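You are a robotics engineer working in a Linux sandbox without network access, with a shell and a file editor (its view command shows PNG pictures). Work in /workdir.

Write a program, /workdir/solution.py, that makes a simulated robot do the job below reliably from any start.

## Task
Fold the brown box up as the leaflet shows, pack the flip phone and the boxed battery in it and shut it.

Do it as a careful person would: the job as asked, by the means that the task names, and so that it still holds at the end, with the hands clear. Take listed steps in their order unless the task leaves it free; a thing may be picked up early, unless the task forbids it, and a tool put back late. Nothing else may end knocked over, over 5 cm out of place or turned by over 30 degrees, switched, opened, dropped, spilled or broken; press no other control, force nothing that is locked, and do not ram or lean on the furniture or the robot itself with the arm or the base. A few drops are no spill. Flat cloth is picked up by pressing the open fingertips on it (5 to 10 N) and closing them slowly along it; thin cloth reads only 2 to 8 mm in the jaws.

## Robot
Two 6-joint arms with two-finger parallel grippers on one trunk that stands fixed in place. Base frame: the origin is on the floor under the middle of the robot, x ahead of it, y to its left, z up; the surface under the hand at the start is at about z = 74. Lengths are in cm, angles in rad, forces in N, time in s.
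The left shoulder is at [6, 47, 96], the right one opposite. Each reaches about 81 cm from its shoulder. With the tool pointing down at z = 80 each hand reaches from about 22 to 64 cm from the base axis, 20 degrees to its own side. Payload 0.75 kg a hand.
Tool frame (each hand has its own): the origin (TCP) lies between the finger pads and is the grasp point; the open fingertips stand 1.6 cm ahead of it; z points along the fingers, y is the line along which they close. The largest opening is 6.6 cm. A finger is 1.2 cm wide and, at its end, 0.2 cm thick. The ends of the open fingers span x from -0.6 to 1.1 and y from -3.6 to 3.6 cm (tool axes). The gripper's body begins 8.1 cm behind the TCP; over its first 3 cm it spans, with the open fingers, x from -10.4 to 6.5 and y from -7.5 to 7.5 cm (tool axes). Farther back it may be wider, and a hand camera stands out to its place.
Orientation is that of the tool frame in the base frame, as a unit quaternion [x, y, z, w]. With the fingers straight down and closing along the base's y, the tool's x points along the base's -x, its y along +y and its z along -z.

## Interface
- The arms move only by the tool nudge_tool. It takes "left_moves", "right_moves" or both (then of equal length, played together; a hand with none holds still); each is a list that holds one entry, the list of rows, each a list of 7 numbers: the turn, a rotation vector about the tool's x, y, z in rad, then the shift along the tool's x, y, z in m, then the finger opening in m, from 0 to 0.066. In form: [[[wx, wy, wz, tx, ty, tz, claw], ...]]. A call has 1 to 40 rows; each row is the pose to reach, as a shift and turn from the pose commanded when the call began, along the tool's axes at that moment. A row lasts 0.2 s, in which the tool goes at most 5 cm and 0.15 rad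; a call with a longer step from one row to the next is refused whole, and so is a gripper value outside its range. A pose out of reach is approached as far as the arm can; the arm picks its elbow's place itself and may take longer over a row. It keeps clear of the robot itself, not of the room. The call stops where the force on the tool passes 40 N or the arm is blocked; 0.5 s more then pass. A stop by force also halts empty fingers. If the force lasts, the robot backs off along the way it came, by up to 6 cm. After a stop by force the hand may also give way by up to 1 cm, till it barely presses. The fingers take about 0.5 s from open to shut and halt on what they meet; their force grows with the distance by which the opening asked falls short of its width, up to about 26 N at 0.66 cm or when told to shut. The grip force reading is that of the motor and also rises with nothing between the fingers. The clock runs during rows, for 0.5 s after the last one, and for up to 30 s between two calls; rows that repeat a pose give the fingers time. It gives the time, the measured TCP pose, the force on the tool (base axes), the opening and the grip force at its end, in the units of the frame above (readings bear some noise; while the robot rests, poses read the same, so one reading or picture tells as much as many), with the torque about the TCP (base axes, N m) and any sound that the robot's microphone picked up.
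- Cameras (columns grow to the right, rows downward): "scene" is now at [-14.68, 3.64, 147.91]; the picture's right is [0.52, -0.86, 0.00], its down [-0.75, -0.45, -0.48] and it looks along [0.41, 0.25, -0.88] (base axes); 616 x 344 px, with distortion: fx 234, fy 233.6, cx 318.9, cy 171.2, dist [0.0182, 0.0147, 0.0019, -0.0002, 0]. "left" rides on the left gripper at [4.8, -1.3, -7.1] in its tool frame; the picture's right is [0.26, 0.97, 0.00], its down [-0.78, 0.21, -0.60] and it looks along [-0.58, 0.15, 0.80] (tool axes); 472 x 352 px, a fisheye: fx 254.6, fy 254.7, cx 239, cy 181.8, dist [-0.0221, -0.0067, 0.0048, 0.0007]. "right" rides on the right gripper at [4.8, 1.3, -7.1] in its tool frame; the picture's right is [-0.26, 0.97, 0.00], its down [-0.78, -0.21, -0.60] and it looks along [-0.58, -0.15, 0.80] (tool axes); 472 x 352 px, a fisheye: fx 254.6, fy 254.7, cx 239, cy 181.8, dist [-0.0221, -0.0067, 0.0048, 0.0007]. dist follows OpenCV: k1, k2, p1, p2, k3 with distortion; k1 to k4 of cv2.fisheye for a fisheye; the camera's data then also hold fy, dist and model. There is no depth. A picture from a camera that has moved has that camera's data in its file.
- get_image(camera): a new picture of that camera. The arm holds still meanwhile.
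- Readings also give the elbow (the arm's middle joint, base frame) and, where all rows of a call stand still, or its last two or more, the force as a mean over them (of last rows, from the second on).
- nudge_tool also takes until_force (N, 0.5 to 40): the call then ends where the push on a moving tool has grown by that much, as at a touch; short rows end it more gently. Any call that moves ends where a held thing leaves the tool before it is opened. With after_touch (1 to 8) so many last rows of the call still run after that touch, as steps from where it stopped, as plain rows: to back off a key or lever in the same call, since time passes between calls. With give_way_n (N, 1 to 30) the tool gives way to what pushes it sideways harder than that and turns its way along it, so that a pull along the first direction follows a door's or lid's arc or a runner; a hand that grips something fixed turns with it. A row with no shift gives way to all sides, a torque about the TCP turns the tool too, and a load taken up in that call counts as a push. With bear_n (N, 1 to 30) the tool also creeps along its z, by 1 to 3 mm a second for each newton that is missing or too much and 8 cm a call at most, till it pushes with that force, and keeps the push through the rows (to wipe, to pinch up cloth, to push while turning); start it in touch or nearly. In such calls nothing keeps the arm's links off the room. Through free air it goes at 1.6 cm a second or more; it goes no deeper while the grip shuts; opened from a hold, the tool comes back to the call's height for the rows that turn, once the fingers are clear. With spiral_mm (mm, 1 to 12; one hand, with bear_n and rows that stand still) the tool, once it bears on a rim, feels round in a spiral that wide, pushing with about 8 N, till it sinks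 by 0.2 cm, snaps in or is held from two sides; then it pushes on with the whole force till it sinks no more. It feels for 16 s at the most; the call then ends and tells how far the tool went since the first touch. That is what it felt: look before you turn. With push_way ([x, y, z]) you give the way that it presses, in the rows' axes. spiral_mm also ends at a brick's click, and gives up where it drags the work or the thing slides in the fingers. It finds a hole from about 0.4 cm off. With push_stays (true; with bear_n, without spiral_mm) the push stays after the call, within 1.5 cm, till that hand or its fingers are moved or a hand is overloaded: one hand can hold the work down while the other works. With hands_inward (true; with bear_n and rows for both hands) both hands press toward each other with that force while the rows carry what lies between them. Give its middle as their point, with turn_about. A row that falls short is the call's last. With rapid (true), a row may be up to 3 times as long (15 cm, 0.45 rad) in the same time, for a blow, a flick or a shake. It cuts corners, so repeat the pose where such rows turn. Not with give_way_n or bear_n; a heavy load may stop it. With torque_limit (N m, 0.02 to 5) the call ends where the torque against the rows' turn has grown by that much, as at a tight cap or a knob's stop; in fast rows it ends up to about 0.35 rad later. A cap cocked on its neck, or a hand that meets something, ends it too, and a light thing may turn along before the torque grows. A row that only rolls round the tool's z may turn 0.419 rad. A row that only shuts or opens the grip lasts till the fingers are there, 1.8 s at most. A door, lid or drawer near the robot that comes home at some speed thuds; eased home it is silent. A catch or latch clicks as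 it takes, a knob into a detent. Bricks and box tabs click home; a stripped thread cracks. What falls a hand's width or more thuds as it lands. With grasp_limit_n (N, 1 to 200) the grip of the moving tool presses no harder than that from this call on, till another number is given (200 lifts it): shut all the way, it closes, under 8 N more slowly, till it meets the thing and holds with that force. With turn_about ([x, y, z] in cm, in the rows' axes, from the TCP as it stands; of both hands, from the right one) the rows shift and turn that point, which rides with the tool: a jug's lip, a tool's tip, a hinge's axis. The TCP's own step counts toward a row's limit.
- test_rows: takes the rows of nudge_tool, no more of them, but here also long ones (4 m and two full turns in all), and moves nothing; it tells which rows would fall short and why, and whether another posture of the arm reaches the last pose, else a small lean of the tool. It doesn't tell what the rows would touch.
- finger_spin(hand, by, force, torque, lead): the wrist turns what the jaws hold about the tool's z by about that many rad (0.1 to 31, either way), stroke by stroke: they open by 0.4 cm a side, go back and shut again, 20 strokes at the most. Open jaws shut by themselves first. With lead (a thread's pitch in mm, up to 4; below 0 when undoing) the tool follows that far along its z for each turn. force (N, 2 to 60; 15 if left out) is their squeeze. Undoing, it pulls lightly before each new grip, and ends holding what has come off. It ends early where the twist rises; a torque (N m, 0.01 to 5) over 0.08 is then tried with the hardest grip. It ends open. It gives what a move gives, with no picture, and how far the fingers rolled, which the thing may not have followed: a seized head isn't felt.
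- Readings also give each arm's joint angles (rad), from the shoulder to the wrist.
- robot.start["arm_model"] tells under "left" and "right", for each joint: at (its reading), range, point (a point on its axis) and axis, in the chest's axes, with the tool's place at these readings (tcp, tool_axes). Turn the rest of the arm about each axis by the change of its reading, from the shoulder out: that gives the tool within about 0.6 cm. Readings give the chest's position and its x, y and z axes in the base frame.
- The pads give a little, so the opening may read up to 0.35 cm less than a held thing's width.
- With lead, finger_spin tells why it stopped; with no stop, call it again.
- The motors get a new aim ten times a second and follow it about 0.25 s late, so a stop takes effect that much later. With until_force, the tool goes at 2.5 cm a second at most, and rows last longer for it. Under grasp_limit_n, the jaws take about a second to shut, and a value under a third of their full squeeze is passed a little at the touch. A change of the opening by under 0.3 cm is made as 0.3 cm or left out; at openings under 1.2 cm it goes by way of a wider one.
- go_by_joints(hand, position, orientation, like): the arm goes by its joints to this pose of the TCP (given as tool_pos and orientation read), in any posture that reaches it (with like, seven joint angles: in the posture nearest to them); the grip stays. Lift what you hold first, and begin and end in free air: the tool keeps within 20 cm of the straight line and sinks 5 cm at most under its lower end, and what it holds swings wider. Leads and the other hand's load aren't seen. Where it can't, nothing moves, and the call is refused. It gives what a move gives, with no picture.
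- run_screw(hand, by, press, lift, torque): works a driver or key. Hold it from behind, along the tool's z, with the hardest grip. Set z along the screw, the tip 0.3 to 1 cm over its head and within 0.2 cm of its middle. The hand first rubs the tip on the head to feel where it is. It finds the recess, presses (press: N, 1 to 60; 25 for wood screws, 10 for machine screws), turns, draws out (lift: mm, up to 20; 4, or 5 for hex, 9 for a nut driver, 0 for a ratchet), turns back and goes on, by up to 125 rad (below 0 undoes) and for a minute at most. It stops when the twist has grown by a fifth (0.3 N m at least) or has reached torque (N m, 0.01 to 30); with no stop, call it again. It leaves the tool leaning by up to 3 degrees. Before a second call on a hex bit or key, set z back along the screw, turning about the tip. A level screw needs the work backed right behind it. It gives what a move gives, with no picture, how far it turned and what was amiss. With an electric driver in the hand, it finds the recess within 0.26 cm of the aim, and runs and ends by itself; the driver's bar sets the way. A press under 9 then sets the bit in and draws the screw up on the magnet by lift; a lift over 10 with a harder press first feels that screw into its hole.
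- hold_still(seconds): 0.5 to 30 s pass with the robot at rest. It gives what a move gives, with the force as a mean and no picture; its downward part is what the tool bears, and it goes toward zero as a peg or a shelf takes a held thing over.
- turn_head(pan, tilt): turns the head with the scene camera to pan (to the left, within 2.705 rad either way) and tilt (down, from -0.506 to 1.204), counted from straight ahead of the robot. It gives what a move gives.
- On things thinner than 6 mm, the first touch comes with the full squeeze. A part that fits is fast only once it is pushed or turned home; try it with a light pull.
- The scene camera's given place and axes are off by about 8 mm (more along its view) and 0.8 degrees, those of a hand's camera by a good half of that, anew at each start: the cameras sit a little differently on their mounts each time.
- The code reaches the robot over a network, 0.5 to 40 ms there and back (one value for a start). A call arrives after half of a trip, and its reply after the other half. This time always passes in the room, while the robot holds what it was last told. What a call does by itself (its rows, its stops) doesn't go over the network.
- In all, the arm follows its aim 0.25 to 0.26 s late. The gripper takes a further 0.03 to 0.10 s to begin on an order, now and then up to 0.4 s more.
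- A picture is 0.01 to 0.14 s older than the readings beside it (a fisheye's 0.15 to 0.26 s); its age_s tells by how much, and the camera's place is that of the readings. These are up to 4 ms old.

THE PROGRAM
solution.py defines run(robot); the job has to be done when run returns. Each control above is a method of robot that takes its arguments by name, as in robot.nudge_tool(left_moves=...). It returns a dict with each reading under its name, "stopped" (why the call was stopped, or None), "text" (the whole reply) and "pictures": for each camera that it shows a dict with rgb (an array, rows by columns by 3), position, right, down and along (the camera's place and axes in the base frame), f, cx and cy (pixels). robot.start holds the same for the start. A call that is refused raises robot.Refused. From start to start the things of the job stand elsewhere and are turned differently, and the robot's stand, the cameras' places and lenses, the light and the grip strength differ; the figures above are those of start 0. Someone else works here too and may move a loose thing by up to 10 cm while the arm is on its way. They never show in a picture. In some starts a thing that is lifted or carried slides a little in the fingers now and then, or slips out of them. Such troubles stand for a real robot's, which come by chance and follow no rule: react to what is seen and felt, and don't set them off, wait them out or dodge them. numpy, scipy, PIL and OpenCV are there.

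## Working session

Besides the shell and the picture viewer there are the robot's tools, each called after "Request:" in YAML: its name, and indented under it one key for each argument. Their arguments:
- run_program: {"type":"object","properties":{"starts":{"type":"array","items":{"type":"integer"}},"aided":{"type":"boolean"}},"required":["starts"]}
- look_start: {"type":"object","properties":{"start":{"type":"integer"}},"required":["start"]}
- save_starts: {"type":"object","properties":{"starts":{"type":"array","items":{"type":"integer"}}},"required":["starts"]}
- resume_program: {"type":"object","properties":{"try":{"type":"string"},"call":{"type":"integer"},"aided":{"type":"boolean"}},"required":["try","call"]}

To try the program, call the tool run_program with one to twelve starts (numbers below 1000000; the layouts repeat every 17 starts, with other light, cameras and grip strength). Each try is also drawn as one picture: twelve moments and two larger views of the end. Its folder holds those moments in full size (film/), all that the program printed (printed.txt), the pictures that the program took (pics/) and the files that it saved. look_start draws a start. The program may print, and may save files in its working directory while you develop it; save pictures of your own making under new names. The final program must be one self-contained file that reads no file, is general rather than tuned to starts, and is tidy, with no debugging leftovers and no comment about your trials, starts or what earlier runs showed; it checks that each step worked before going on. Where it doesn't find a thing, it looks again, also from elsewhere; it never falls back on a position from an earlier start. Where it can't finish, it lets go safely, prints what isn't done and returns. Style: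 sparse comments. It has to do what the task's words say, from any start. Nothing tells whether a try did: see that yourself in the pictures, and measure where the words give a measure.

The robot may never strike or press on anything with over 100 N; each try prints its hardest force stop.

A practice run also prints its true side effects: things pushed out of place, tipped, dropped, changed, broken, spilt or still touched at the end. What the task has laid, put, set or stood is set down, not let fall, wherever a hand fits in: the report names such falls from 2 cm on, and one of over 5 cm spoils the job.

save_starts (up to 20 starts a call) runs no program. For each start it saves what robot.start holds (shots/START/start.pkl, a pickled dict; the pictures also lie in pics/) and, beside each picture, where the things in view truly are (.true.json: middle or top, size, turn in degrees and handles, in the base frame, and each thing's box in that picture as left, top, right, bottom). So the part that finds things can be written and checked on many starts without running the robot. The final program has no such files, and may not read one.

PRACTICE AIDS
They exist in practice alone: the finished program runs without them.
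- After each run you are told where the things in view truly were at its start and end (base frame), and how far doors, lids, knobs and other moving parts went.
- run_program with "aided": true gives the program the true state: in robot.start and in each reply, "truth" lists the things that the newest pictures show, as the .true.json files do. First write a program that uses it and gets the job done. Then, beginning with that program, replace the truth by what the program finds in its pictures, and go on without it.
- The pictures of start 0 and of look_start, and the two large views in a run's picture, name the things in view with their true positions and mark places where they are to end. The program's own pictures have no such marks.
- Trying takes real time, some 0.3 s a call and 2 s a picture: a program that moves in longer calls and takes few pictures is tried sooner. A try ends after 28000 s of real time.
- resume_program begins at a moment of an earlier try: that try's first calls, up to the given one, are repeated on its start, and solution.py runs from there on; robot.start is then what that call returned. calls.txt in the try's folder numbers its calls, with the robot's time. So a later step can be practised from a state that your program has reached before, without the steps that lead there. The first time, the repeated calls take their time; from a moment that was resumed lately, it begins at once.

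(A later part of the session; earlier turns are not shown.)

Request:
run_program:
  starts: [2,3,5,8,10,12]
  aided: true

```text
start 2: the program ran to its end; ended at 680 s after 546 calls; force stops 1, the hardest at 40 N; side effects: none; picture: runs/044_start2/film.png
truly, at the start (base frame, cm): brown box middle [34.9, 9.5, 74.1], turned -78.0 degrees; flip phone middle [29.2, 36.7, 74.9], turned -63.0 degrees; brown box inside top [35.1, 9.5, 74.3], turned -78.0 degrees; boxed battery middle [47.9, -9.3, 74.8], turned 177.0 degrees; brown box right side middle [37.3, -1.6, 74.1], turned to 0.0 degrees (shut 90.0, open 0.0); brown box right front ear middle [29.5, -3.3, 74.1], turned to -0.0 degrees (shut 90.0, open 0.0); brown box right back ear middle [44.9, 0.1, 74.1], turned to 0.0 degrees (shut 90.0, open 0.0); brown box front wall middle [27.2, 7.8, 74.1], turned to -0.0 degrees (shut 90.0, open 0.0); brown box wall top middle [24.8, 7.3, 74.1], turned to -0.0 degrees (shut 90.0, open 0.0); brown box left lid wing middle [47.7, 22.8, 74.1], turned to 0.0 degrees (shut 90.0, open 0.0); brown box inner wall middle [22.4, 6.7, 74.1], turned to -0.0 degrees (shut 90.0, open 0.0); brown box left back ear middle [40.1, 22.2, 74.1], turned to 0.0 degrees (shut 90.0, open 0.0); brown box back wall middle [42.5, 11.1, 74.1], turned to -0.0 degrees (shut 90.0, open 0.0); brown box right lid wing middle [52.1, 2.7, 74.1], turned to 0.0 degrees (shut 90.0, open 0.0); brown box left side middle [32.5, 20.5, 74.1], turned to 0.0 degrees (shut 90.0, open 0.0); brown box lid middle [49.7, 12.7, 74.1], turned to -0.0 degrees (shut 90.0, open 0.0)
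truly, at the end (base frame, cm): brown box middle [37.8, 0.3, 74.2], turned -14.0 degrees; flip phone middle [39.3, 41.8, 74.9], turned -2.0 degrees; brown box inside top [37.8, 0.5, 74.3], turned -14.0 degrees; boxed battery middle [51.3, -14.8, 74.8], turned 178.0 degrees; red charging lead middle [29.0, -30.9, 74.2]; brown box inner wall middle [34.6, -12.1, 74.2], turned to -0.0 degrees (shut 90.0, open 0.0); red small plug middle [42.1, -27.7, 74.4], turned -90.0 degrees; brown box wall top middle [35.2, -9.7, 74.1], turned to 0.0 degrees (shut 90.0, open 0.0); brown box front wall middle [35.8, -7.3, 74.1], turned to -0.0 degrees (shut 90.0, open 0.0); red large plug middle [42.2, -34.1, 74.4], turned -90.0 degrees; brown box left front ear middle [25.5, -4.4, 76.3], turned to -33.8 degrees (shut 90.0, open 0.0); brown box right front ear middle [46.7, -10.3, 74.2], turned to 0.1 degrees (shut 90.0, open 0.0); yellow small plug middle [42.1, -40.5, 74.4], turned -90.0 degrees; yellow charging lead middle [29.0, -43.7, 74.2]; brown box left side middle [28.9, 2.6, 76.3], turned to 89.9 degrees (shut 90.0, open 0.0); brown box lid flap middle [43.2, 21.6, 74.2], turned to 0.6 degrees (shut 90.0, open 0.0)
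truly, parts that move: brown box right side turns from 90 (shut) to 0 (open) degrees: 0 at the start, 0 to 9.2 on the way, 0.2 at the end; brown box right front ear turns from 90 (shut) to 0 (open) degrees: -0 at the start, -0 to 0.6 on the way, 0.1 at the end; brown box right back ear turns from 90 (shut) to 0 (open) degrees: 0 at the start, 0 to 1 on the way, 0.3 at the end; brown box front wall turns from 90 (shut) to 0 (open) degrees: -0 at the start, -0 to 0.7 on the way, -0 at the end; brown box wall top turns from 90 (shut) to 0 (open) degrees: -0 at the start, -0.1 to -0 on the way, 0 at the end; brown box left lid wing turns from 90 (shut) to 0 (open) degrees: 0 at the start, 0 to 1.4 on the way, 1.3 at the end; brown box inner wall turns from 90 (shut) to 0 (open) degrees: -0 at the start, -0.1 to -0 on the way, -0 at the end; brown box left back ear turns from 90 (shut) to 0 (open) degrees: 0 at the start, -63.2 to 0.3 on the way, -33.9 at the end

start 3: the program ran to its end; ended at 700 s after 572 calls; force stops 3, the hardest at 40 N; side effects: none; picture: runs/044_start3/film.png
truly, at the start (base frame, cm): brown box middle [36.3, 21.3, 74.1], turned -108.0 degrees; flip phone middle [39.7, 38.2, 74.9], turned -33.0 degrees; brown box inside top [36.5, 21.3, 74.3], turned -108.0 degrees; boxed battery middle [38.4, -2.6, 74.8], turned 7.0 degrees; brown box right side middle [32.9, 10.5, 74.1], turned to 0.0 degrees (shut 90.0, open 0.0); brown box right front ear middle [25.3, 13.0, 74.1], turned to -0.0 degrees (shut 90.0, open 0.0); brown box right back ear middle [40.3, 8.2, 74.1], turned to 0.0 degrees (shut 90.0, open 0.0); brown box front wall middle [28.9, 23.7, 74.1], turned to -0.0 degrees (shut 90.0, open 0.0); brown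 box wall top middle [26.5, 24.4, 74.1], turned to -0.0 degrees (shut 90.0, open 0.0); brown box inner wall middle [24.2, 25.2, 74.1], turned to -0.0 degrees (shut 90.0, open 0.0); brown box right lid wing middle [47.9, 6.9, 74.1], turned to 0.0 degrees (shut 90.0, open 0.0); brown box back wall middle [43.8, 18.9, 74.1], turned to -0.0 degrees (shut 90.0, open 0.0); brown box left front ear middle [32.1, 34.5, 74.1], turned to -0.0 degrees (shut 90.0, open 0.0); brown box lid middle [50.8, 16.7, 74.1], turned to -0.0 degrees (shut 90.0, open 0.0); brown box left side middle [39.8, 32.1, 74.1], turned to 0.0 degrees (shut 90.0, open 0.0); brown box left back ear middle [47.2, 29.7, 74.1], turned to 0.0 degrees (shut 90.0, open 0.0)
truly, at the end (base frame, cm): brown box middle [37.5, 0.6, 74.2], turned -15.0 degrees; flip phone middle [38.6, 42.4, 74.9], turned 1.0 degrees; brown box inside top [37.6, 0.8, 74.3], turned -15.0 degrees; boxed battery middle [50.8, -13.2, 74.8], turned -2.0 degrees; red charging lead middle [29.0, -30.9, 74.2]; brown box inner wall middle [34.3, -11.7, 74.2], turned to -0.0 degrees (shut 90.0, open 0.0); red small plug middle [42.1, -27.7, 74.4], turned -90.0 degrees; brown box wall top middle [34.9, -9.4, 74.2], turned to -0.0 degrees (shut 90.0, open 0.0); brown box front wall middle [35.5, -7.0, 74.2], turned to 0.1 degrees (shut 90.0, open 0.0); brown box left front ear middle [25.3, -4.1, 76.3], turned to -31.3 degrees (shut 90.0, open 0.0); red large plug middle [42.1, -34.1, 74.4], turned -90.0 degrees; brown box right front ear middle [46.4, -10.0, 74.2], turned to 0.2 degrees (shut 90.0, open 0.0); yellow small plug middle [42.1, -40.5, 74.4], turned -90.0 degrees; yellow charging lead middle [29.0, -43.7, 74.2]; brown box left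 side middle [28.7, 2.9, 76.3], turned to 89.1 degrees (shut 90.0, open 0.0); brown box lid flap middle [43.1, 21.9, 74.2], turned to 1.1 degrees (shut 90.0, open 0.0)
truly, parts that move: brown box right side turns from 90 (shut) to 0 (open) degrees: 0 at the start, 0 to 9.6 on the way, 0.3 at the end; brown box right front ear turns from 90 (shut) to 0 (open) degrees: -0 at the start, -0 to 0.6 on the way, 0.2 at the end; brown box right back ear turns from 90 (shut) to 0 (open) degrees: 0 at the start, 0 to 0.8 on the way, 0.6 at the end; brown box front wall turns from 90 (shut) to 0 (open) degrees: -0 at the start, -0 to 0.6 on the way, 0.1 at the end; brown box wall top turns from 90 (shut) to 0 (open) degrees: -0 at the start, -0.1 to -0 on the way, -0 at the end; brown box inner wall turns from 90 (shut) to 0 (open) degrees: -0 at the start, -0.1 to -0 on the way, -0 at the end; brown box right lid wing turns from 90 (shut) to 0 (open) degrees: 0 at the start, 0 to 1.5 on the way, 1.5 at the end; brown box back wall turns from 90 (shut) to 0 (open) degrees: -0 at the start, -0.4 to 0.4 on the way, -0 at the end

start 5: the program ran to its end; ended at 604 s after 495 calls; force stops 0; side effects: none; picture: runs/044_start5/film.png
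truly, at the start (base frame, cm): brown box middle [38.0, 19.9, 74.1], turned -100.0 degrees; flip phone middle [53.2, 40.4, 74.9], turned 172.0 degrees; brown box inside top [38.2, 19.9, 74.3], turned -100.0 degrees; boxed battery middle [46.7, -6.5, 74.8], turned -51.0 degrees; brown box left side middle [39.9, 31.1, 74.1], turned to 0.0 degrees (shut 90.0, open 0.0); brown box left front ear middle [32.0, 32.4, 74.1], turned to -0.0 degrees (shut 90.0, open 0.0); brown box left back ear middle [47.5, 29.7, 74.1], turned to 0.0 degrees (shut 90.0, open 0.0); brown box right front ear middle [28.2, 10.2, 74.1], turned to -0.0 degrees (shut 90.0, open 0.0); brown box right side middle [36.1, 8.8, 74.1], turned to 0.0 degrees (shut 90.0, open 0.0); brown box right back ear middle [43.7, 7.5, 74.1], turned to 0.0 degrees (shut 90.0, open 0.0); brown box left lid wing middle [54.9, 27.4, 74.1], turned to 0.0 degrees (shut 90.0, open 0.0); brown box front wall middle [30.3, 21.3, 74.1], turned to -0.0 degrees (shut 90.0, open 0.0); brown box back wall middle [45.7, 18.6, 74.1], turned to -0.0 degrees (shut 90.0, open 0.0); brown box wall top middle [27.8, 21.7, 74.1], turned to -0.0 degrees (shut 90.0, open 0.0); brown box inner wall middle [25.4, 22.1, 74.1], turned to -0.0 degrees (shut 90.0, open 0.0); brown box lid middle [52.9, 17.4, 74.1], turned to -0.0 degrees (shut 90.0, open 0.0)
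truly, at the end (base frame, cm): brown box middle [37.6, 1.0, 74.2], turned -15.0 degrees; flip phone middle [53.2, 40.4, 74.9], turned 172.0 degrees; brown box inside top [37.6, 1.2, 74.3], turned -15.0 degrees; boxed battery middle [51.8, -14.9, 74.8], turned -10.0 degrees; red charging lead middle [34.0, -30.9, 74.2]; brown box inner wall middle [34.2, -11.3, 74.2], turned to -0.0 degrees (shut 90.0, open 0.0); brown box wall top middle [34.9, -8.9, 74.2], turned to -0.0 degrees (shut 90.0, open 0.0); red small plug middle [47.1, -27.7, 74.4], turned -90.0 degrees; brown box front wall middle [35.5, -6.5, 74.2], turned to 0.0 degrees (shut 90.0, open 0.0); brown box left front ear middle [25.6, -3.8, 76.3], turned to -23.4 degrees (shut 90.0, open 0.0); red large plug middle [47.1, -34.1, 74.4], turned -90.0 degrees; brown box right front ear middle [46.4, -9.7, 74.2], turned to 0.2 degrees (shut 90.0, open 0.0); yellow charging lead middle [34.0, -43.7, 74.2]; yellow small plug middle [47.1, -40.5, 74.4], turned -90.0 degrees; brown box lid flap middle [43.4, 22.2, 74.2], turned to 0.2 degrees (shut 90.0, open 0.0); brown box left side middle [28.7, 3.5, 76.3], turned to 89.4 degrees (shut 90.0, open 0.0)
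truly, parts that move: brown box left side turns from 90 (shut) to 0 (open) degrees: 0 at the start, 0 to 151.1 on the way, 89.4 at the end; brown box left front ear turns from 90 (shut) to 0 (open) degrees: -0 at the start, -47.3 to 0.4 on the way, -23.4 at the end; brown box left back ear turns from 90 (shut) to 0 (open) degrees: 0 at the start, -47.2 to 0.3 on the way, -23.5 at the end; brown box right front ear turns from 90 (shut) to 0 (open) degrees: -0 at the start, -0 to 0.6 on the way, 0.2 at the end; brown box right side turns from 90 (shut) to 0 (open) degrees: 0 at the start, -0.1 to 10.7 on the way, 0.3 at the end; brown box right back ear turns from 90 (shut) to 0 (open) degrees: 0 at the start, 0 to 1.3 on the way, 0.4 at the end; brown box left lid wing turns from 90 (shut) to 0 (open) degrees: 0 at the start, 0 to 1.5 on the way, 1.4 at the end; brown box front wall turns from 90 (shut) to 0 (open) degrees: -0 at the start, -0 to 0.7 on the way, 0 at the end

start 8: the program ran to its end; ended at 641 s after 512 calls; force stops 2, the hardest at 40 N; side effects: none; picture: runs/044_start8/film.png
truly, at the start (base frame, cm): brown box middle [34.4, 15.3, 74.1], turned -57.0 degrees; flip phone middle [45.1, 47.9, 74.9], turned -76.0 degrees; brown box inside top [34.5, 15.4, 74.3], turned -57.0 degrees; boxed battery middle [45.2, -8.8, 74.8], turned -80.0 degrees; brown box right front ear middle [33.7, 1.4, 74.1], turned to -0.0 degrees (shut 90.0, open 0.0); brown box left lid wing middle [41.7, 32.2, 74.1], turned to 0.0 degrees (shut 90.0, open 0.0); brown box inner wall middle [23.6, 8.4, 74.1], turned to -0.0 degrees (shut 90.0, open 0.0); brown box wall top middle [25.7, 9.7, 74.1], turned to -0.0 degrees (shut 90.0,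 open 0.0); brown box front wall middle [27.8, 11.0, 74.1], turned to -0.0 degrees (shut 90.0, open 0.0); brown box left back ear middle [34.8, 29.0, 74.1], turned to 0.0 degrees (shut 90.0, open 0.0); brown box right side middle [40.5, 5.8, 74.1], turned to 0.0 degrees (shut 90.0, open 0.0); brown box lid middle [47.1, 23.5, 74.1], turned to -0.0 degrees (shut 90.0, open 0.0); brown box lid flap middle [52.8, 27.2, 74.1], turned to 0.0 degrees (shut 90.0, open 0.0); brown box back wall middle [40.9, 19.5, 74.1], turned to -0.0 degrees (shut 90.0, open 0.0); brown box left side middle [28.2, 24.8, 74.1], turned to 0.0 degrees (shut 90.0, open 0.0); brown box right back ear middle [47.0, 10.0, 74.1], turned to 0.0 degrees (shut 90.0, open 0.0)
truly, at the end (base frame, cm): brown box middle [37.7, -0.8, 74.2], turned -12.0 degrees; flip phone middle [45.1, 47.9, 74.9], turned -76.0 degrees; brown box inside top [37.8, -0.6, 74.3], turned -12.0 degrees; boxed battery middle [52.4, -13.4, 74.8], turned -13.0 degrees; brown box inner wall middle [35.2, -13.3, 74.2], turned to -0.0 degrees (shut 90.0, open 0.0); red charging lead middle [29.0, -30.9, 74.2]; brown box wall top middle [35.7, -10.9, 74.2], turned to -0.1 degrees (shut 90.0, open 0.0); red small plug middle [42.1, -27.7, 74.4], turned -90.0 degrees; brown box front wall middle [36.2, -8.5, 74.2], turned to 0.1 degrees (shut 90.0, open 0.0); brown box left front ear middle [25.9, -6.2, 76.3], turned to -29.7 degrees (shut 90.0, open 0.0); red large plug middle [42.1, -34.1, 74.4], turned -90.0 degrees; brown box right front ear middle [47.2, -10.9, 74.2], turned to 0.3 degrees (shut 90.0, open 0.0); brown box left side middle [28.8, 1.1, 76.3], turned to 89.7 degrees (shut 90.0, open 0.0); yellow small plug middle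 [42.1, -40.5, 74.4], turned -90.0 degrees; yellow charging lead middle [29.0, -43.7, 74.2]; brown box lid flap middle [42.2, 20.7, 74.2], turned to 0.3 degrees (shut 90.0, open 0.0)
truly, parts that move: brown box right front ear turns from 90 (shut) to 0 (open) degrees: -0 at the start, -0 to 0.8 on the way, 0.3 at the end; brown box left lid wing turns from 90 (shut) to 0 (open) degrees: 0 at the start, 0 to 1.4 on the way, 1.4 at the end; brown box inner wall turns from 90 (shut) to 0 (open) degrees: -0 at the start, -0.1 to -0 on the way, -0 at the end; brown box wall top turns from 90 (shut) to 0 (open) degrees: -0 at the start, -0.1 to -0 on the way, -0.1 at the end; brown box front wall turns from 90 (shut) to 0 (open) degrees: -0 at the start, -0 to 0.8 on the way, 0.1 at the end; brown box left back ear turns from 90 (shut) to 0 (open) degrees: 0 at the start, -56.8 to 0.2 on the way, -29.5 at the end; brown box right side turns from 90 (shut) to 0 (open) degrees: 0 at the start, 0 to 8.5 on the way, 0.3 at the end; brown box lid turns from 90 (shut) to 0 (open) degrees: -0 at the start, -0.3 to 0.2 on the way, 0 at the end

start 10: the program ran to its end; ended at 699 s after 566 calls; force stops 1, the hardest at 40 N; side effects: none; picture: runs/044_start10/film.png
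truly, at the start (base frame, cm): brown box middle [41.8, 18.7, 74.1], turned -104.0 degrees; flip phone middle [53.5, 40.0, 74.9], turned 122.0 degrees; brown box inside top [42.0, 18.7, 74.3], turned -104.0 degrees; boxed battery middle [49.8, -14.0, 74.8], turned 146.0 degrees; yellow large plug middle [47.2, -46.9, 74.4], turned -90.0 degrees; yellow charging lead middle [34.0, -43.7, 74.2]; yellow small plug middle [47.1, -40.5, 74.4], turned -90.0 degrees; brown box left front ear middle [36.8, 31.6, 74.1], turned to -0.0 degrees (shut 90.0, open 0.0); brown box left side middle [44.6, 29.7, 74.1], turned to 0.0 degrees (shut 90.0, open 0.0); red large plug middle [47.2, -34.1, 74.4], turned -90.0 degrees; brown box left back ear middle [52.1, 27.8, 74.1], turned to 0.0 degrees (shut 90.0, open 0.0); red charging lead middle [34.0, -30.9, 74.2]; brown box front wall middle [34.2, 20.6, 74.1], turned to 0.0 degrees (shut 90.0, open 0.0); brown box wall top middle [31.8, 21.2, 74.1], turned to -0.0 degrees (shut 90.0, open 0.0); brown box inner wall middle [29.5, 21.8, 74.1], turned to -0.0 degrees (shut 90.0, open 0.0); red small plug middle [47.1, -27.7, 74.4], turned -90.0 degrees
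truly, at the end (base frame, cm): brown box middle [38.4, 0.3, 74.2], turned -15.0 degrees; flip phone middle [53.5, 40.0, 74.9], turned 122.0 degrees; brown box inside top [38.5, 0.4, 74.3], turned -15.0 degrees; boxed battery middle [51.9, -16.2, 74.8], turned 172.0 degrees; red charging lead middle [34.0, -30.9, 74.2]; brown box inner wall middle [35.2, -12.1, 74.2], turned to -0.0 degrees (shut 90.0, open 0.0); brown box wall top middle [35.8, -9.7, 74.1], turned to 0.0 degrees (shut 90.0, open 0.0); brown box front wall middle [36.4, -7.3, 74.1], turned to 0.1 degrees (shut 90.0, open 0.0); red small plug middle [47.1, -27.7, 74.4], turned -90.0 degrees; brown box left front ear middle [26.1, -4.3, 76.3], turned to -35.7 degrees (shut 90.0, open 0.0); red large plug middle [47.2, -34.1, 74.4], turned -90.0 degrees; brown box right front ear middle [47.3, -10.4, 74.2], turned to 0.2 degrees (shut 90.0, open 0.0); yellow charging lead middle [34.0, -43.7, 74.2]; brown box left side middle [29.6, 2.6, 76.3], turned to 90.1 degrees (shut 90.0, open 0.0); yellow small plug middle [47.1, -40.5, 74.4], turned -90.0 degrees; brown box lid flap middle [44.0, 21.5, 74.2], turned to 0.3 degrees (shut 90.0, open 0.0)
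truly, parts that move: brown box left front ear turns from 90 (shut) to 0 (open) degrees: -0 at the start, -66.7 to -0 on the way, -35.7 at the end; brown box left side turns from 90 (shut) to 0 (open) degrees: 0 at the start, 0 to 156.9 on the way, 90.1 at the end; brown box left back ear turns from 90 (shut) to 0 (open) degrees: 0 at the start, -66.6 to 0.4 on the way, -36.2 at the end; brown box front wall turns from 90 (shut) to 0 (open) degrees: 0 at the start, 0 to 0.9 on the way, 0.1 at the end; brown box wall top turns from 90 (shut) to 0 (open) degrees: -0 at the start, -0.1 to -0 on the way, 0 at the end; brown box inner wall turns from 90 (shut) to 0 (open) degrees: -0 at the start, -0.1 to -0 on the way, -0 at the end; brown box right side turns from 90 (shut) to 0 (open) degrees: 0 at the start, 0 to 9.2 on the way, 0.3 at the end; brown box right back ear turns from 90 (shut) to 0 (open) degrees: 0 at the start, 0 to 1.3 on the way, 0.4 at the end

start 12: the program ran to its end; ended at 596 s after 488 calls; force stops 1, the hardest at 40 N; side effects: none; picture: runs/044_start12/film.png
truly, at the start (base frame, cm): brown box middle [35.8, 17.0, 74.1], turned -102.0 degrees; flip phone middle [50.1, 40.5, 74.9], turned 49.0 degrees; brown box inside top [35.9, 17.0, 74.3], turned -102.0 degrees; boxed battery middle [50.8, -13.0, 74.8], turned 104.0 degrees; brown box left front ear middle [30.2, 29.7, 74.1], turned to -0.0 degrees (shut 90.0, open 0.0); brown box left side middle [38.0, 28.1, 74.1], turned to 0.0 degrees (shut 90.0, open 0.0); brown box left back ear middle [45.6, 26.5, 74.1], turned to 0.0 degrees (shut 90.0, open 0.0); brown box front wall middle [28.1, 18.6, 74.1], turned to -0.0 degrees (shut 90.0, open 0.0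); brown box wall top middle [25.7, 19.1, 74.1], turned to -0.0 degrees (shut 90.0, open 0.0); brown box inner wall middle [23.3, 19.6, 74.1], turned to -0.0 degrees (shut 90.0, open 0.0); brown box back wall middle [43.5, 15.5, 74.1], turned to -0.0 degrees (shut 90.0, open 0.0); brown box right side middle [33.5, 5.9, 74.1], turned to 0.0 degrees (shut 90.0, open 0.0); brown box right front ear middle [25.7, 7.6, 74.1], turned to -0.0 degrees (shut 90.0, open 0.0); brown box left lid wing middle [52.9, 24.0, 74.1], turned to 0.0 degrees (shut 90.0, open 0.0); brown box right back ear middle [41.1, 4.4, 74.1], turned to 0.0 degrees (shut 90.0, open 0.0); brown box lid middle [50.6, 14.0, 74.1], turned to -0.0 degrees (shut 90.0, open 0.0)
truly, at the end (base frame, cm): brown box middle [39.0, -0.4, 74.2], turned -11.0 degrees; flip phone middle [50.1, 40.5, 74.9], turned 49.0 degrees; brown box inside top [39.1, -0.2, 74.3], turned -11.0 degrees; boxed battery middle [52.0, -13.9, 74.8], turned 160.0 degrees; red charging lead middle [34.0, -30.9, 74.2]; brown box inner wall middle [36.7, -12.9, 74.2], turned to -0.0 degrees (shut 90.0, open 0.0); brown box wall top middle [37.1, -10.5, 74.2], turned to 0.0 degrees (shut 90.0, open 0.0); brown box left front ear middle [27.4, -6.1, 76.3], turned to -25.0 degrees (shut 90.0, open 0.0); brown box front wall middle [37.6, -8.1, 74.2], turned to 0.0 degrees (shut 90.0, open 0.0); red small plug middle [47.1, -27.7, 74.4], turned -90.0 degrees; red large plug middle [47.1, -34.1, 74.4], turned -90.0 degrees; brown box right front ear middle [48.7, -10.4, 74.2], turned to 0.3 degrees (shut 90.0, open 0.0); brown box left side middle [30.0, 1.3, 76.3], turned to 87.8 degrees (shut 90.0, open 0.0); yellow charging lead middle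 [34.0, -43.7, 74.2]; yellow small plug middle [47.1, -40.5, 74.4], turned -90.0 degrees; brown box lid flap middle [43.1, 21.2, 74.2], turned to 0.3 degrees (shut 90.0, open 0.0)
truly, parts that move: brown box left front ear turns from 90 (shut) to 0 (open) degrees: -0 at the start, -39.4 to -0 on the way, -25 at the end; brown box left side turns from 90 (shut) to 0 (open) degrees: 0 at the start, 0 to 149.2 on the way, 87.8 at the end; brown box left back ear turns from 90 (shut) to 0 (open) degrees: 0 at the start, -39.3 to 0.3 on the way, -17 at the end; brown box front wall turns from 90 (shut) to 0 (open) degrees: -0 at the start, -0 to 0.8 on the way, 0 at the end; brown box wall top turns from 90 (shut) to 0 (open) degrees: -0 at the start, -0.1 to -0 on the way, 0 at the end; brown box inner wall turns from 90 (shut) to 0 (open) degrees: -0 at the start, -0.1 to -0 on the way, -0 at the end; brown box back wall turns from 90 (shut) to 0 (open) degrees: -0 at the start, -0.3 to 0.4 on the way, -0 at the end; brown box right side turns from 90 (shut) to 0 (open) degrees: 0 at the start, 0 to 9.6 on the way, 0.3 at the end
```

```bash
cd /workdir && grep -h "^RES" runs/044_*/out.txt | sort -k2,2 -k3,3n -k4,4n | cut -c5-150 > /tmp/res.txt; grep -c . /tmp/res.txt; grep -h "RESFAIL\|TROUBLE" runs/044_*/out.txt | cut -c1-200; cat > dev/res.py <<'EOF'
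import re,glob,sys,numpy as np
R=[]
for f in sorted(glob.glob('/workdir/runs/%s_*/out.txt'%sys.argv[1])):
    for l in open(f):
        if l.startswith('RES '):
            a,b,c=l.split('|'); p=a.split()[1:]; n=[float(x) for x in re.findall(r'-?\d+\.?\d*',b.replace('a0','a'))]; m=[float(x) for x in re.findall(r'-?\d+\.?\d*',c)]
            R.append((f.split('start')[1].split('/')[0],p[0],*p[1:],n,m))
for name in sorted({r[1] for r in R}):
    Q=[r for r in R if r[1]==name]; print(name,len(Q),'angles',np.sort([r[-1][2] for r in Q]).round(0).astype(int))
    for lab,key in dict(start=lambda r:r[0],first=lambda r:r[2],limit=lambda r:r[3]+'/'+r[7],press=lambda r:r[4],pitch=lambda r:r[5],back=lambda r:r[6]).items():
        print('  ',lab,' '.join('%s: %d/%d (%.1f)'%(k,sum(r[-1][2]>3.5 for r in Q if key(r)==k),sum(key(r)==k for r in Q),np.mean([r[-1][2] for r in Q if key(r)==k])) for k in sorted({key(r) for r in Q})))
EOF
python3 dev/res.py 044
```

```text
180
TROUBLE #52 the jaws missed the boxed battery ['where:1743', 'clear_table:1483', 'set_aside:1474', 'take:1445']
RESFAIL right side stopped in row 2 (left hand): the force on the tool passed its limit at 40 N (the readings are from after the stop); the commanded pose is now the measured one
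RESFAIL lid flap stopped in row 4 (left hand): the force on the tool passed its limit at 40 N (the readings are from after the stop); the commanded pose is now the measured one
RESFAIL lid flap stopped in row 2 (left hand): the force on the tool passed its limit at 40 N (the readings are from after the stop); the commanded pose is now the measured one
TROUBLE #173 stopped in row 2 (left hand): the force on the tool passed its limit at 40 N (the readings are from after the stop); the commanded pose is now the measured one ['<lambda>:1773', 'experime
RESFAIL lid flap stopped in row 4 (left hand): the force on the tool passed its limit at 40 N (the readings are from after the stop); the commanded pose is now the measured one
RESFAIL lid flap stopped in row 3 (left hand): the force on the tool passed its limit at 40 N (the readings are from after the stop); the commanded pose is now the measured one
RESFAIL lid flap stopped in row 3 (left hand): the force on the tool passed its limit at 40 N (the readings are from after the stop); the commanded pose is now the measured one
RESFAIL lid flap stopped in row 3 (left hand): the force on the tool passed its limit at 40 N (the readings are from after the stop); the commanded pose is now the measured one
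lf 126 angles [ 0  0  0  0  0  0  0  0  0  0  0  0  0  0  0  0  0  1  1  1  1  1  1  1
  1  1  1  1  1  1  1  1  1  2  5  5  5  6  6  6  6  6  6  6  6  6  6  6
  7  7  7  7  7  7  7  7  7  7  7  7  7  7  7  7  7  7  7  7  8  8  8  8
  8  8  8  8  8  8  8  8  8  8  8  8  8  8  8  9  9  9  9  9  9 10 10 10
 10 10 11 11 12 12 12 12 12 12 12 12 12 12 12 13 13 13 13 13 13 13 13 13
 13 14 14 14 14 14]
   start 10: 17/22 (6.8) 12: 15/21 (6.8) 2: 14/21 (5.8) 3: 15/20 (7.3) 5: 17/22 (8.4) 8: 14/20 (5.2)
   first -1.8: 25/47 (4.3) -2.8: 35/45 (7.5) -3.8: 32/34 (9.1)
   limit 11/0: 20/29 (6.5) 15/0: 19/26 (6.8) 15/1: 25/36 (6.6) 200/1: 28/35 (7.0)
   press 15: 56/75 (7.0) 20: 36/51 (6.3)
   pitch 0: 56/72 (7.3) 12: 36/54 (6.0)
   back 2: 35/63 (7.0) 6: 57/63 (6.5)
rs 47 angles [ 0  0  0  0  0  1  1  1  1  1  1  1  1  1  1  1  6  6  6  6  7  7  7  8
  8  8  8  8  8  8  8  8  8  8  9  9  9  9  9  9  9  9  9  9 10 10 11]
   start 10: 5/7 (6.2) 12: 6/8 (6.4) 2: 4/8 (4.5) 3: 5/8 (5.8) 5: 4/8 (4.7) 8: 7/8 (6.6)
   first -1.8: 11/17 (5.4) -2.8: 12/18 (5.7) -3.8: 8/12 (6.1)
   limit 11/0: 6/9 (6.0) 15/0: 7/10 (6.1) 15/1: 9/17 (4.6) 200/1: 9/11 (6.7)
   press 15: 13/22 (5.0) 20: 18/25 (6.3)
   pitch 0: 21/21 (8.0) 12: 10/26 (3.8)
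   back 2: 12/26 (4.6) 6: 19/21 (7.0)
```

```bash
cd /workdir && awk '$1=="lf" && $6==6' /tmp/res.txt | sort -k5,5n -k2,2n | cut -c1-125; echo; awk '$1=="lf" && $6==2 && $5==0 && $2<-2' /tmp/res.txt | sort -k2,2n | cut -c1-125;  awk '$1=="rs" && $5==0' /tmp/res.txt | sort -k6,6n -k2,2n | cut -c1-125
```

```text
lf -3.8 11 15 0 6 0 | a0 0.2 s-2.18 g5.63  6.9N a-0.0 slid-0.19 Fz 25 | g5.06  9.9N a 7.9 slid-2.99 Fz 12
lf -3.8 11 15 0 6 0 | a0 0.9 s-1.86 g5.54  7.4N a 0.1 slid 0.12 Fz 23 | g4.86  9.8N a 7.3 slid-2.33 Fz 14
lf -3.8 11 20 0 6 0 | a0 0.4 s-2.21 g5.62  7.9N a-0.0 slid 0.03 Fz 25 | g5.28  9.7N a 8.1 slid-1.83 Fz 17
lf -3.8 15 15 0 6 0 | a0 0.1 s-1.77 g5.60  7.0N a 0.0 slid 0.00 Fz 22 | g4.41 14.9N a 7.3 slid-2.55 Fz 15
lf -3.8 15 15 0 6 0 | a0 0.4 s-1.94 g5.60  7.1N a 0.0 slid 0.25 Fz 18 | g4.18  1.2N a 6.6 slid-3.09 Fz 13
lf -3.8 15 15 0 6 1 | a0 0.5 s-2.39 g5.54  5.5N a 0.0 slid-0.46 Fz 20 | g4.87 11.7N a 7.1 slid-2.72 Fz 13
lf -3.8 200 15 0 6 1 | a0 0.4 s-2.14 g5.62  7.0N a 0.1 slid 0.12 Fz 24 | g4.68 14.8N a 7.7 slid-2.68 Fz 13
lf -3.8 200 15 0 6 1 | a0 0.4 s-2.24 g5.62  7.2N a 0.3 slid-0.26 Fz 26 | g4.84 14.3N a 7.5 slid-2.72 Fz 14
lf -3.8 200 15 0 6 1 | a0 1.1 s-2.60 g5.51  5.3N a-0.0 slid-0.61 Fz 18 | g4.87  8.5N a 6.5 slid-3.25 Fz 10
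lf -3.8 200 20 0 6 1 | a0 0.4 s-2.14 g5.58  6.6N a 0.0 slid 0.15 Fz 22 | g4.78 16.6N a 7.8 slid-1.76 Fz 18
lf -2.8 11 15 0 6 0 | a0 0.2 s-2.48 g5.58  6.4N a-0.0 slid-0.46 Fz 19 | g5.00  9.0N a 7.5 slid-2.50 Fz 14
lf -2.8 15 15 0 6 0 | a0 0.3 s-2.45 g5.63  6.8N a 0.0 slid-0.43 Fz 20 | g4.72  3.0N a 7.4 slid-2.73 Fz 16
lf -2.8 15 15 0 6 0 | a0 1.3 s-2.38 g5.58  5.6N a 0.3 slid-0.48 Fz 17 | g4.69  4.6N a 7.6 slid-2.75 Fz 14
lf -2.8 15 20 0 6 0 | a0 0.7 s-2.51 g5.58  5.7N a 0.0 slid-0.43 Fz 25 | g5.30 15.3N a 8.6 slid-1.69 Fz 19
lf -2.8 15 20 0 6 1 | a0 0.1 s-2.23 g5.61  6.1N a 0.0 slid-0.16 Fz 23 | g5.10 13.5N a 8.1 slid-1.63 Fz 18
lf -2.8 15 20 0 6 1 | a0 0.2 s-2.30 g5.67  7.3N a 0.0 slid-0.17 Fz 23 | g5.38 13.6N a 8.6 slid-1.41 Fz 21
lf -2.8 15 20 0 6 1 | a0 0.3 s-2.69 g5.60  5.0N a 0.1 slid-0.30 Fz 24 | g5.48 14.2N a 8.8 slid-1.62 Fz 20
lf -2.8 200 15 0 6 1 | a0 0.2 s-2.60 g5.58  6.3N a 0.1 slid-0.63 Fz 21 | g4.90  9.4N a 7.3 slid-2.76 Fz 14
lf -2.8 200 15 0 6 1 | a0 0.5 s-2.22 g5.63  7.1N a 0.1 slid-0.36 Fz 23 | g4.67 13.4N a 7.0 slid-2.79 Fz 16
lf -2.8 200 15 0 6 1 | a0 0.6 s-2.43 g5.58  5.4N a 0.5 slid-0.39 Fz 20 | g4.32  0.1N a 0.6 slid-3.25 Fz 13
lf -2.8 200 15 0 6 1 | a0 1.1 s-2.55 g5.66  6.2N a 0.0 slid-0.14 Fz 20 | g4.78  4.8N a 7.3 slid-2.76 Fz 12
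lf -2.8 200 20 0 6 1 | a0 0.2 s-2.20 g5.63  7.7N a-0.0 slid-0.16 Fz 22 | g4.52  9.9N a 8.9 slid-2.17 Fz 18
lf -2.8 200 20 0 6 1 | a0 0.7 s-2.69 g5.54  3.9N a 0.0 slid-0.74 Fz 22 | g4.87  5.9N a 7.3 slid-2.44 Fz 15
lf -1.8 11 15 0 6 0 | a0 0.1 s-3.03 g5.52  3.9N a 0.2 slid-1.00 Fz 17 | g5.27  1.3N a 7.7 slid-2.35 Fz 14
lf -1.8 11 15 0 6 0 | a0 0.2 s-2.93 g5.51  3.2N a 0.1 slid-0.99 Fz 17 | g5.13  1.1N a 7.2 slid-3.10 Fz 12
lf -1.8 15 15 0 6 0 | a0 0.0 s-2.73 g5.52  3.5N a 0.1 slid-0.80 Fz 19 | g5.04  3.0N a 7.0 slid-2.82 Fz 14
lf -1.8 15 15 0 6 0 | a0 0.2 s-3.16 g5.51  3.6N a 0.1 slid-1.18 Fz 17 | g5.41  0.8N a 5.6 slid-2.76 Fz 14
lf -1.8 15 20 0 6 0 | a0 0.2 s-2.96 g5.51  4.4N a 0.1 slid-0.93 Fz 22 | g5.48  8.1N a 8.3 slid-2.06 Fz 18
lf -1.8 15 20 0 6 0 | a0 0.2 s-3.22 g5.63  5.8N a 0.0 slid-1.03 Fz 20 | g5.60  5.2N a 8.3 slid-2.41 Fz 18
lf -1.8 15 20 0 6 1 | a0 0.3 s-3.04 g5.54  3.8N a 0.1 slid-1.04 Fz 20 | g5.48 15.1N a 4.6 slid-2.04 Fz 18
lf -1.8 200 15 0 6 1 | a0 0.4 s-3.68 g5.52  3.1N a 0.0 slid-1.48 Fz 13 | g5.82  4.7N a 6.9 slid-2.81 Fz 11
lf -1.8 200 15 0 6 1 | a0 0.9 s-3.15 g5.54  5.0N a 0.1 slid-1.16 Fz 15 | g5.42  8.3N a 7.1 slid-2.86 Fz 11
lf -1.8 200 20 0 6 1 | a0 0.2 s-2.85 g5.54  4.9N a 0.1 slid-0.84 Fz 23 | g4.96  3.2N a 6.7 slid-2.05 Fz 19
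lf -1.8 200 20 0 6 1 | a0 0.3 s-3.29 g5.62  4.8N a 0.0 slid-1.11 Fz 23 | g5.20  0.1N a 0.2 slid-2.05 Fz 16
lf -1.8 200 20 0 6 1 | a0 0.4 s-2.97 g5.51  3.4N a 0.0 slid-0.99 Fz 20 | g5.48 17.1N a 4.6 slid-2.03 Fz 19
lf -3.8 11 15 12 6 0 | a0 0.7 s-2.22 g5.58  6.6N a-0.0 slid-0.22 Fz 21 | g4.66  8.8N a 5.3 slid-3.26 Fz 15
lf -3.8 11 20 12 6 0 | a0 0.1 s-2.44 g5.60  6.1N a 0.0 slid-0.32 Fz 27 | g5.45  8.9N a 8.4 slid-1.54 Fz 20
lf -3.8 15 15 12 6 1 | a0 0.1 s-2.22 g5.63  7.0N a 0.1 slid-0.14 Fz 22 | g4.52  9.3N a 5.6 slid-3.46 Fz 14
lf -3.8 15 20 12 6 0 | a0 0.0 s-2.77 g5.68  7.8N a 0.0 slid-0.44 Fz 28 | g5.36  6.3N a 7.7 slid-2.20 Fz 18
lf -3.8 15 20 12 6 0 | a0 0.2 s-2.17 g5.51  5.7N a 0.1 slid-0.24 Fz 24 | g4.64  9.7N a 6.7 slid-2.00 Fz 20
lf -3.8 15 20 12 6 0 | a0 0.3 s-2.49 g5.54  6.3N a 0.3 slid-0.49 Fz 28 | g4.90  3.4N a 7.7 slid-2.22 Fz 20
lf -3.8 15 20 12 6 1 | a0 0.5 s-2.05 g5.57  6.3N a 0.0 slid-0.01 Fz 25 | g4.67 14.6N a 6.1 slid-2.09 Fz 19
lf -3.8 200 20 12 6 1 | a0 0.4 s-2.40 g5.66  6.8N a 0.0 slid-0.11 Fz 24 | g4.90 12.2N a 7.5 slid-2.21 Fz 18
lf -2.8 11 15 12 6 0 | a0 0.3 s-2.49 g5.64  6.5N a-0.0 slid-0.34 Fz 17 | g4.80  3.7N a 6.4 slid-3.10 Fz 13
lf -2.8 11 15 12 6 0 | a0 0.8 s-2.61 g5.66  6.3N a 0.0 slid-0.53 Fz 19 | g5.08  6.0N a 7.4 slid-2.85 Fz 13
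lf -2.8 15 15 12 6 1 | a0 0.2 s-2.83 g5.58  5.9N a-0.0 slid-0.82 Fz 20 | g5.07  7.4N a 6.8 slid-3.25 Fz 13
lf -2.8 15 15 12 6 1 | a0 0.4 s-2.33 g5.60  6.5N a-0.0 slid-0.33 Fz 20 | g4.73 13.7N a 5.8 slid-2.98 Fz 14
lf -2.8 15 15 12 6 1 | a0 0.5 s-2.51 g5.57  7.1N a 0.0 slid-0.51 Fz 22 | g5.05 13.4N a 6.5 slid-2.52 Fz 16
lf -2.8 15 20 12 6 1 | a0 0.3 s-2.55 g5.54  4.1N a 0.1 slid-0.52 Fz 23 | g5.37 14.1N a 7.5 slid-1.87 Fz 17
lf -2.8 15 20 12 6 1 | a0 0.5 s-2.57 g5.63  6.3N a 0.0 slid-0.50 Fz 26 | g5.50 13.5N a 7.8 slid-1.50 Fz 22
lf -2.8 200 15 12 6 1 | a0 1.2 s-2.46 g5.63  6.5N a-0.1 slid-0.43 Fz 20 | g4.83 10.4N a 6.4 slid-2.98 Fz 12
lf -1.8 11 20 12 6 0 | a0 0.5 s-3.05 g5.50  2.9N a 0.4 slid-1.00 Fz 22 | g5.38  5.4N a 8.0 slid-2.04 Fz 20
lf -1.8 11 20 12 6 0 | a0 0.6 s-2.88 g5.48  2.4N a 0.1 slid-0.94 Fz 22 | g5.31  7.9N a 7.3 slid-2.34 Fz 15
lf -1.8 11 20 12 6 0 | a0 1.3 s-2.69 g5.54  4.4N a-0.3 slid-0.65 Fz 24 | g4.79  0.0N a 0.2 slid-2.36 Fz 18
lf -1.8 15 15 12 6 0 | a0 0.6 s-2.84 g5.54  5.1N a 0.1 slid-0.90 Fz 19 | g5.10  0.8N a 1.8 slid-3.58 Fz 11
lf -1.8 15 15 12 6 1 | a0 0.1 s-3.33 g5.51  3.6N a 0.1 slid-1.33 Fz 16 | g5.71 11.5N a 6.8 slid-2.77 Fz 14
lf -1.8 15 20 12 6 0 | a0 0.4 s-3.08 g5.51  3.1N a 0.1 slid-1.15 Fz 23 | g5.46  5.8N a 8.0 slid-2.03 Fz 19
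lf -1.8 15 20 12 6 1 | a0 0.2 s-3.14 g5.44  1.8N a 0.1 slid-1.09 Fz 20 | g5.14  0.1N a 0.4 slid-2.28 Fz 16
lf -1.8 15 20 12 6 1 | a0 0.2 s-3.23 g5.51  2.6N a 0.2 slid-1.15 Fz 22 | g5.16  0.0N a 0.2 slid-2.16 Fz 18
lf -1.8 200 15 12 6 1 | a0 0.2 s-3.10 g5.56  3.6N a 0.0 slid-0.95 Fz 15 | g5.48  9.1N a 6.5 slid-3.03 Fz 12
lf -1.8 200 15 12 6 1 | a0 0.2 s-3.37 g5.54  3.6N a 0.0 slid-1.43 Fz 18 | g5.69  8.0N a 6.7 slid-3.25 Fz 11
lf -1.8 200 15 12 6 1 | a0 0.6 s-2.93 g5.51  4.3N a 0.1 slid-1.04 Fz 16 | g5.19  8.9N a 6.1 slid-2.96 Fz 14
lf -1.8 200 15 12 6 1 | a0 0.6 s-3.06 g5.56  4.9N a 0.0 slid-0.91 Fz 17 | g5.12  2.7N a 6.4 slid-3.17 Fz 14

lf -3.8 11 15 0 2 0 | a0 0.3 s-1.80 g5.60  9.9N a 0.1 slid 0.34 Fz 22 | g5.54  8.3N a13.1 slid 0.34 Fz 20
lf -3.8 11 15 0 2 0 | a0 0.3 s-1.90 g5.65  8.3N a 0.0 slid 0.24 Fz 18 | g5.56  9.6N a12.0 slid 0.24 Fz 18
lf -3.8 11 15 0 2 0 | a0 0.5 s-2.00 g5.65  9.0N a 0.1 slid 0.22 Fz 20 | g4.55  0.1N a 0.2 slid 0.34 Fz 18
lf -3.8 15 15 0 2 0 | a0 0.2 s-2.22 g5.82 12.4N a 0.1 slid 0.12 Fz 22 | g5.75 12.9N a13.7 slid 0.12 Fz 21
lf -3.8 15 15 0 2 1 | a0 0.2 s-1.80 g5.40  1.4N a 0.2 slid 0.29 Fz 17 | g4.18  8.7N a11.1 slid 0.19 Fz 13
lf -3.8 15 15 0 2 1 | a0 0.2 s-1.92 g5.56  5.8N a 0.1 slid 0.41 Fz 22 | g5.42 13.5N a13.5 slid 0.41 Fz 21
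lf -3.8 15 15 0 2 1 | a0 0.4 s-1.97 g5.68  9.9N a 0.1 slid 0.19 Fz 21 | g5.39 14.3N a12.7 slid 0.19 Fz 18
lf -3.8 15 20 0 2 1 | a0 0.1 s-1.98 g5.63  6.2N a 0.5 slid 0.19 Fz 23 | g5.54 13.5N a12.4 slid 0.19 Fz 23
lf -3.8 200 15 0 2 1 | a0 0.0 s-2.08 g5.80 11.1N a 0.3 slid 0.22 Fz 21 | g4.67 15.0N a13.0 slid 0.12 Fz 19
lf -3.8 200 15 0 2 1 | a0 1.4 s-1.88 g5.64  9.4N a 1.2 slid 0.32 Fz 18 | g4.22 12.7N a12.7 slid 0.00 Fz 17
lf -2.8 11 15 0 2 0 | a0 0.2 s-2.27 g5.88 12.7N a 0.2 slid 0.22 Fz 22 | g5.81 11.1N a13.5 slid 0.22 Fz 23
lf -2.8 11 15 0 2 0 | a0 0.3 s-2.09 g5.76  9.8N a 0.1 slid 0.19 Fz 18 | g5.69  9.1N a12.9 slid 0.19 Fz 14
lf -2.8 11 20 0 2 0 | a0 0.2 s-2.10 g5.80 15.8N a 0.5 slid 0.19 Fz 22 | g4.32  1.1N a 0.6 slid 0.41 Fz 17
lf -2.8 15 15 0 2 0 | a0 0.3 s-1.97 g5.68 12.4N a 0.0 slid 0.19 Fz 17 | g5.57 12.7N a12.2 slid 0.19 Fz 15
lf -2.8 15 15 0 2 0 | a0 0.3 s-1.99 g5.71  9.2N a 0.3 slid 0.32 Fz 21 | g5.47 14.2N a12.4 slid 0.32 Fz 18
lf -2.8 15 15 0 2 0 | a0 0.3 s-2.08 g5.77 12.7N a 0.7 slid 0.19 Fz 20 | g5.63 13.9N a12.5 slid 0.19 Fz 18
lf -2.8 15 15 0 2 0 | a0 0.4 s-2.16 g5.64  5.6N a 0.1 slid 0.22 Fz 13 | g4.36  0.0N a 0.2 slid 0.03 Fz 14
lf -2.8 15 15 0 2 1 | a0 0.3 s-2.30 g5.86 11.8N a 0.3 slid 0.12 Fz 21 | g5.79 13.2N a13.3 slid 0.12 Fz 18
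lf -2.8 15 20 0 2 0 | a0 0.4 s-2.15 g5.83 16.4N a 0.3 slid 0.19 Fz 24 | g5.74 13.9N a12.7 slid 0.19 Fz 23
lf -2.8 15 20 0 2 1 | a0 0.1 s-1.97 g5.71 12.9N a 0.4 slid 0.32 Fz 24 | g4.01  0.8N a 0.6 slid 0.51 Fz 18
lf -2.8 200 20 0 2 1 | a0 0.2 s-2.13 g5.74  9.2N a 0.4 slid 0.27 Fz 21 | g4.60 12.4N a10.7 slid 0.17 Fz 20
lf -2.8 200 20 0 2 1 | a0 0.2 s-2.13 g5.83 16.4N a 0.2 slid 0.19 Fz 24 | g4.12  0.0N a 0.7 slid-0.12 Fz 21
rs -3.8 11 20 0 2 0 | a0 0.1 s-0.92 g5.51  3.0N a 0.8 slid 0.21 Fz 20 | g5.45  9.8N a10.7 slid 0.21 Fz 19
rs -3.8 15 20 0 2 0 | a0 0.3 s-0.87 g5.37  0.1N a 0.5 slid 0.20 Fz 20 | g4.25  9.5N a 9.2 slid-0.10 Fz 14
rs -3.8 15 20 0 2 1 | a0 0.6 s-0.91 g5.42  3.3N a 0.8 slid 0.21 Fz 18 | g4.06 12.0N a 7.7 slid-0.40 Fz 12
rs -2.8 15 15 0 2 1 | a0 0.2 s-1.31 g5.72  9.4N a 0.7 slid 0.01 Fz 11 | g4.46  6.7N a 9.2 slid-0.48 Fz  6
rs -2.8 200 15 0 2 1 | a0 0.2 s-1.48 g5.82 12.0N a 0.5 slid 0.01 Fz 14 | g4.65  9.3N a 8.8 slid-0.38 Fz 11
rs -2.8 200 15 0 2 1 | a0 0.4 s-1.31 g5.80 14.8N a 1.2 slid 0.31 Fz 14 | g4.43  8.5N a 9.0 slid-0.30 Fz  8
rs -1.8 11 15 0 2 0 | a0 0.1 s-1.35 g5.80 14.1N a 0.9 slid 0.10 Fz 15 | g5.67 10.3N a 9.4 slid 0.10 Fz  9
rs -1.8 15 15 0 2 1 | a0 0.1 s-1.25 g5.74 12.4N a 0.7 slid 0.10 Fz 12 | g4.23  5.7N a 7.5 slid-0.49 Fz  8
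rs -1.8 200 15 0 2 1 | a0 1.0 s-1.55 g5.98 14.5N a 1.9 slid 0.11 Fz 16 | g4.72  9.6N a 8.2 slid-0.49 Fz 10
rs -1.8 200 20 0 2 1 | a0 0.1 s-1.55 g5.90 14.6N a 1.2 slid 0.10 Fz 20 | g4.83 10.5N a 9.6 slid-0.40 Fz 12
rs -3.8 11 20 0 6 0 | a0 0.2 s-0.99 g5.54  5.1N a-0.0 slid 0.13 Fz 19 | g5.22  9.6N a 7.7 slid-0.94 Fz 16
rs -3.8 15 20 0 6 1 | a0 0.1 s-1.03 g5.63  7.7N a 0.0 slid 0.21 Fz 20 | g5.31 16.2N a 8.2 slid-0.85 Fz 16
rs -3.8 15 20 0 6 1 | a0 0.4 s-1.18 g5.51  4.4N a 0.3 slid-0.10 Fz 21 | g4.78 14.9N a 7.5 slid-1.27 Fz 15
rs -2.8 15 15 0 6 1 | a0 0.4 s-1.39 g5.48  4.6N a 0.0 slid-0.38 Fz 16 | g4.41  6.2N a 6.2 slid-1.74 Fz 12
rs -2.8 15 20 0 6 1 | a0 0.2 s-1.35 g5.51  6.1N a-0.0 slid-0.17 Fz 18 | g4.96 15.2N a 7.6 slid-1.15 Fz 16
rs -2.8 200 20 0 6 1 | a0 0.6 s-1.34 g5.57  7.3N a 0.2 slid-0.08 Fz 21 | g4.41  9.6N a 6.8 slid-1.57 Fz 15
rs -1.8 15 15 0 6 0 | a0 0.2 s-1.57 g5.65 10.4N a-0.0 slid-0.37 Fz 19 | g5.28 14.6N a 7.9 slid-0.95 Fz 14
rs -1.8 15 15 0 6 0 | a0 0.2 s-1.76 g5.64  8.5N a 0.1 slid-0.67 Fz 16 | g5.08  7.6N a 7.0 slid-1.74 Fz 13
rs -1.8 200 15 0 6 1 | a0 0.5 s-1.71 g5.94 14.7N a 0.2 slid-0.17 Fz 21 | g4.91  9.9N a 6.5 slid-1.13 Fz 14
rs -1.8 200 15 0 6 1 | a0 1.3 s-1.85 g5.61  8.9N a-0.0 slid-0.67 Fz 15 | g5.00 11.4N a 6.1 slid-1.66 Fz 11
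rs -1.8 200 20 0 6 1 | a0 0.5 s-1.60 g5.64  8.1N a 0.0 slid-0.18 Fz 20 | g4.76 13.0N a 6.9 slid-1.26 Fz 14
```

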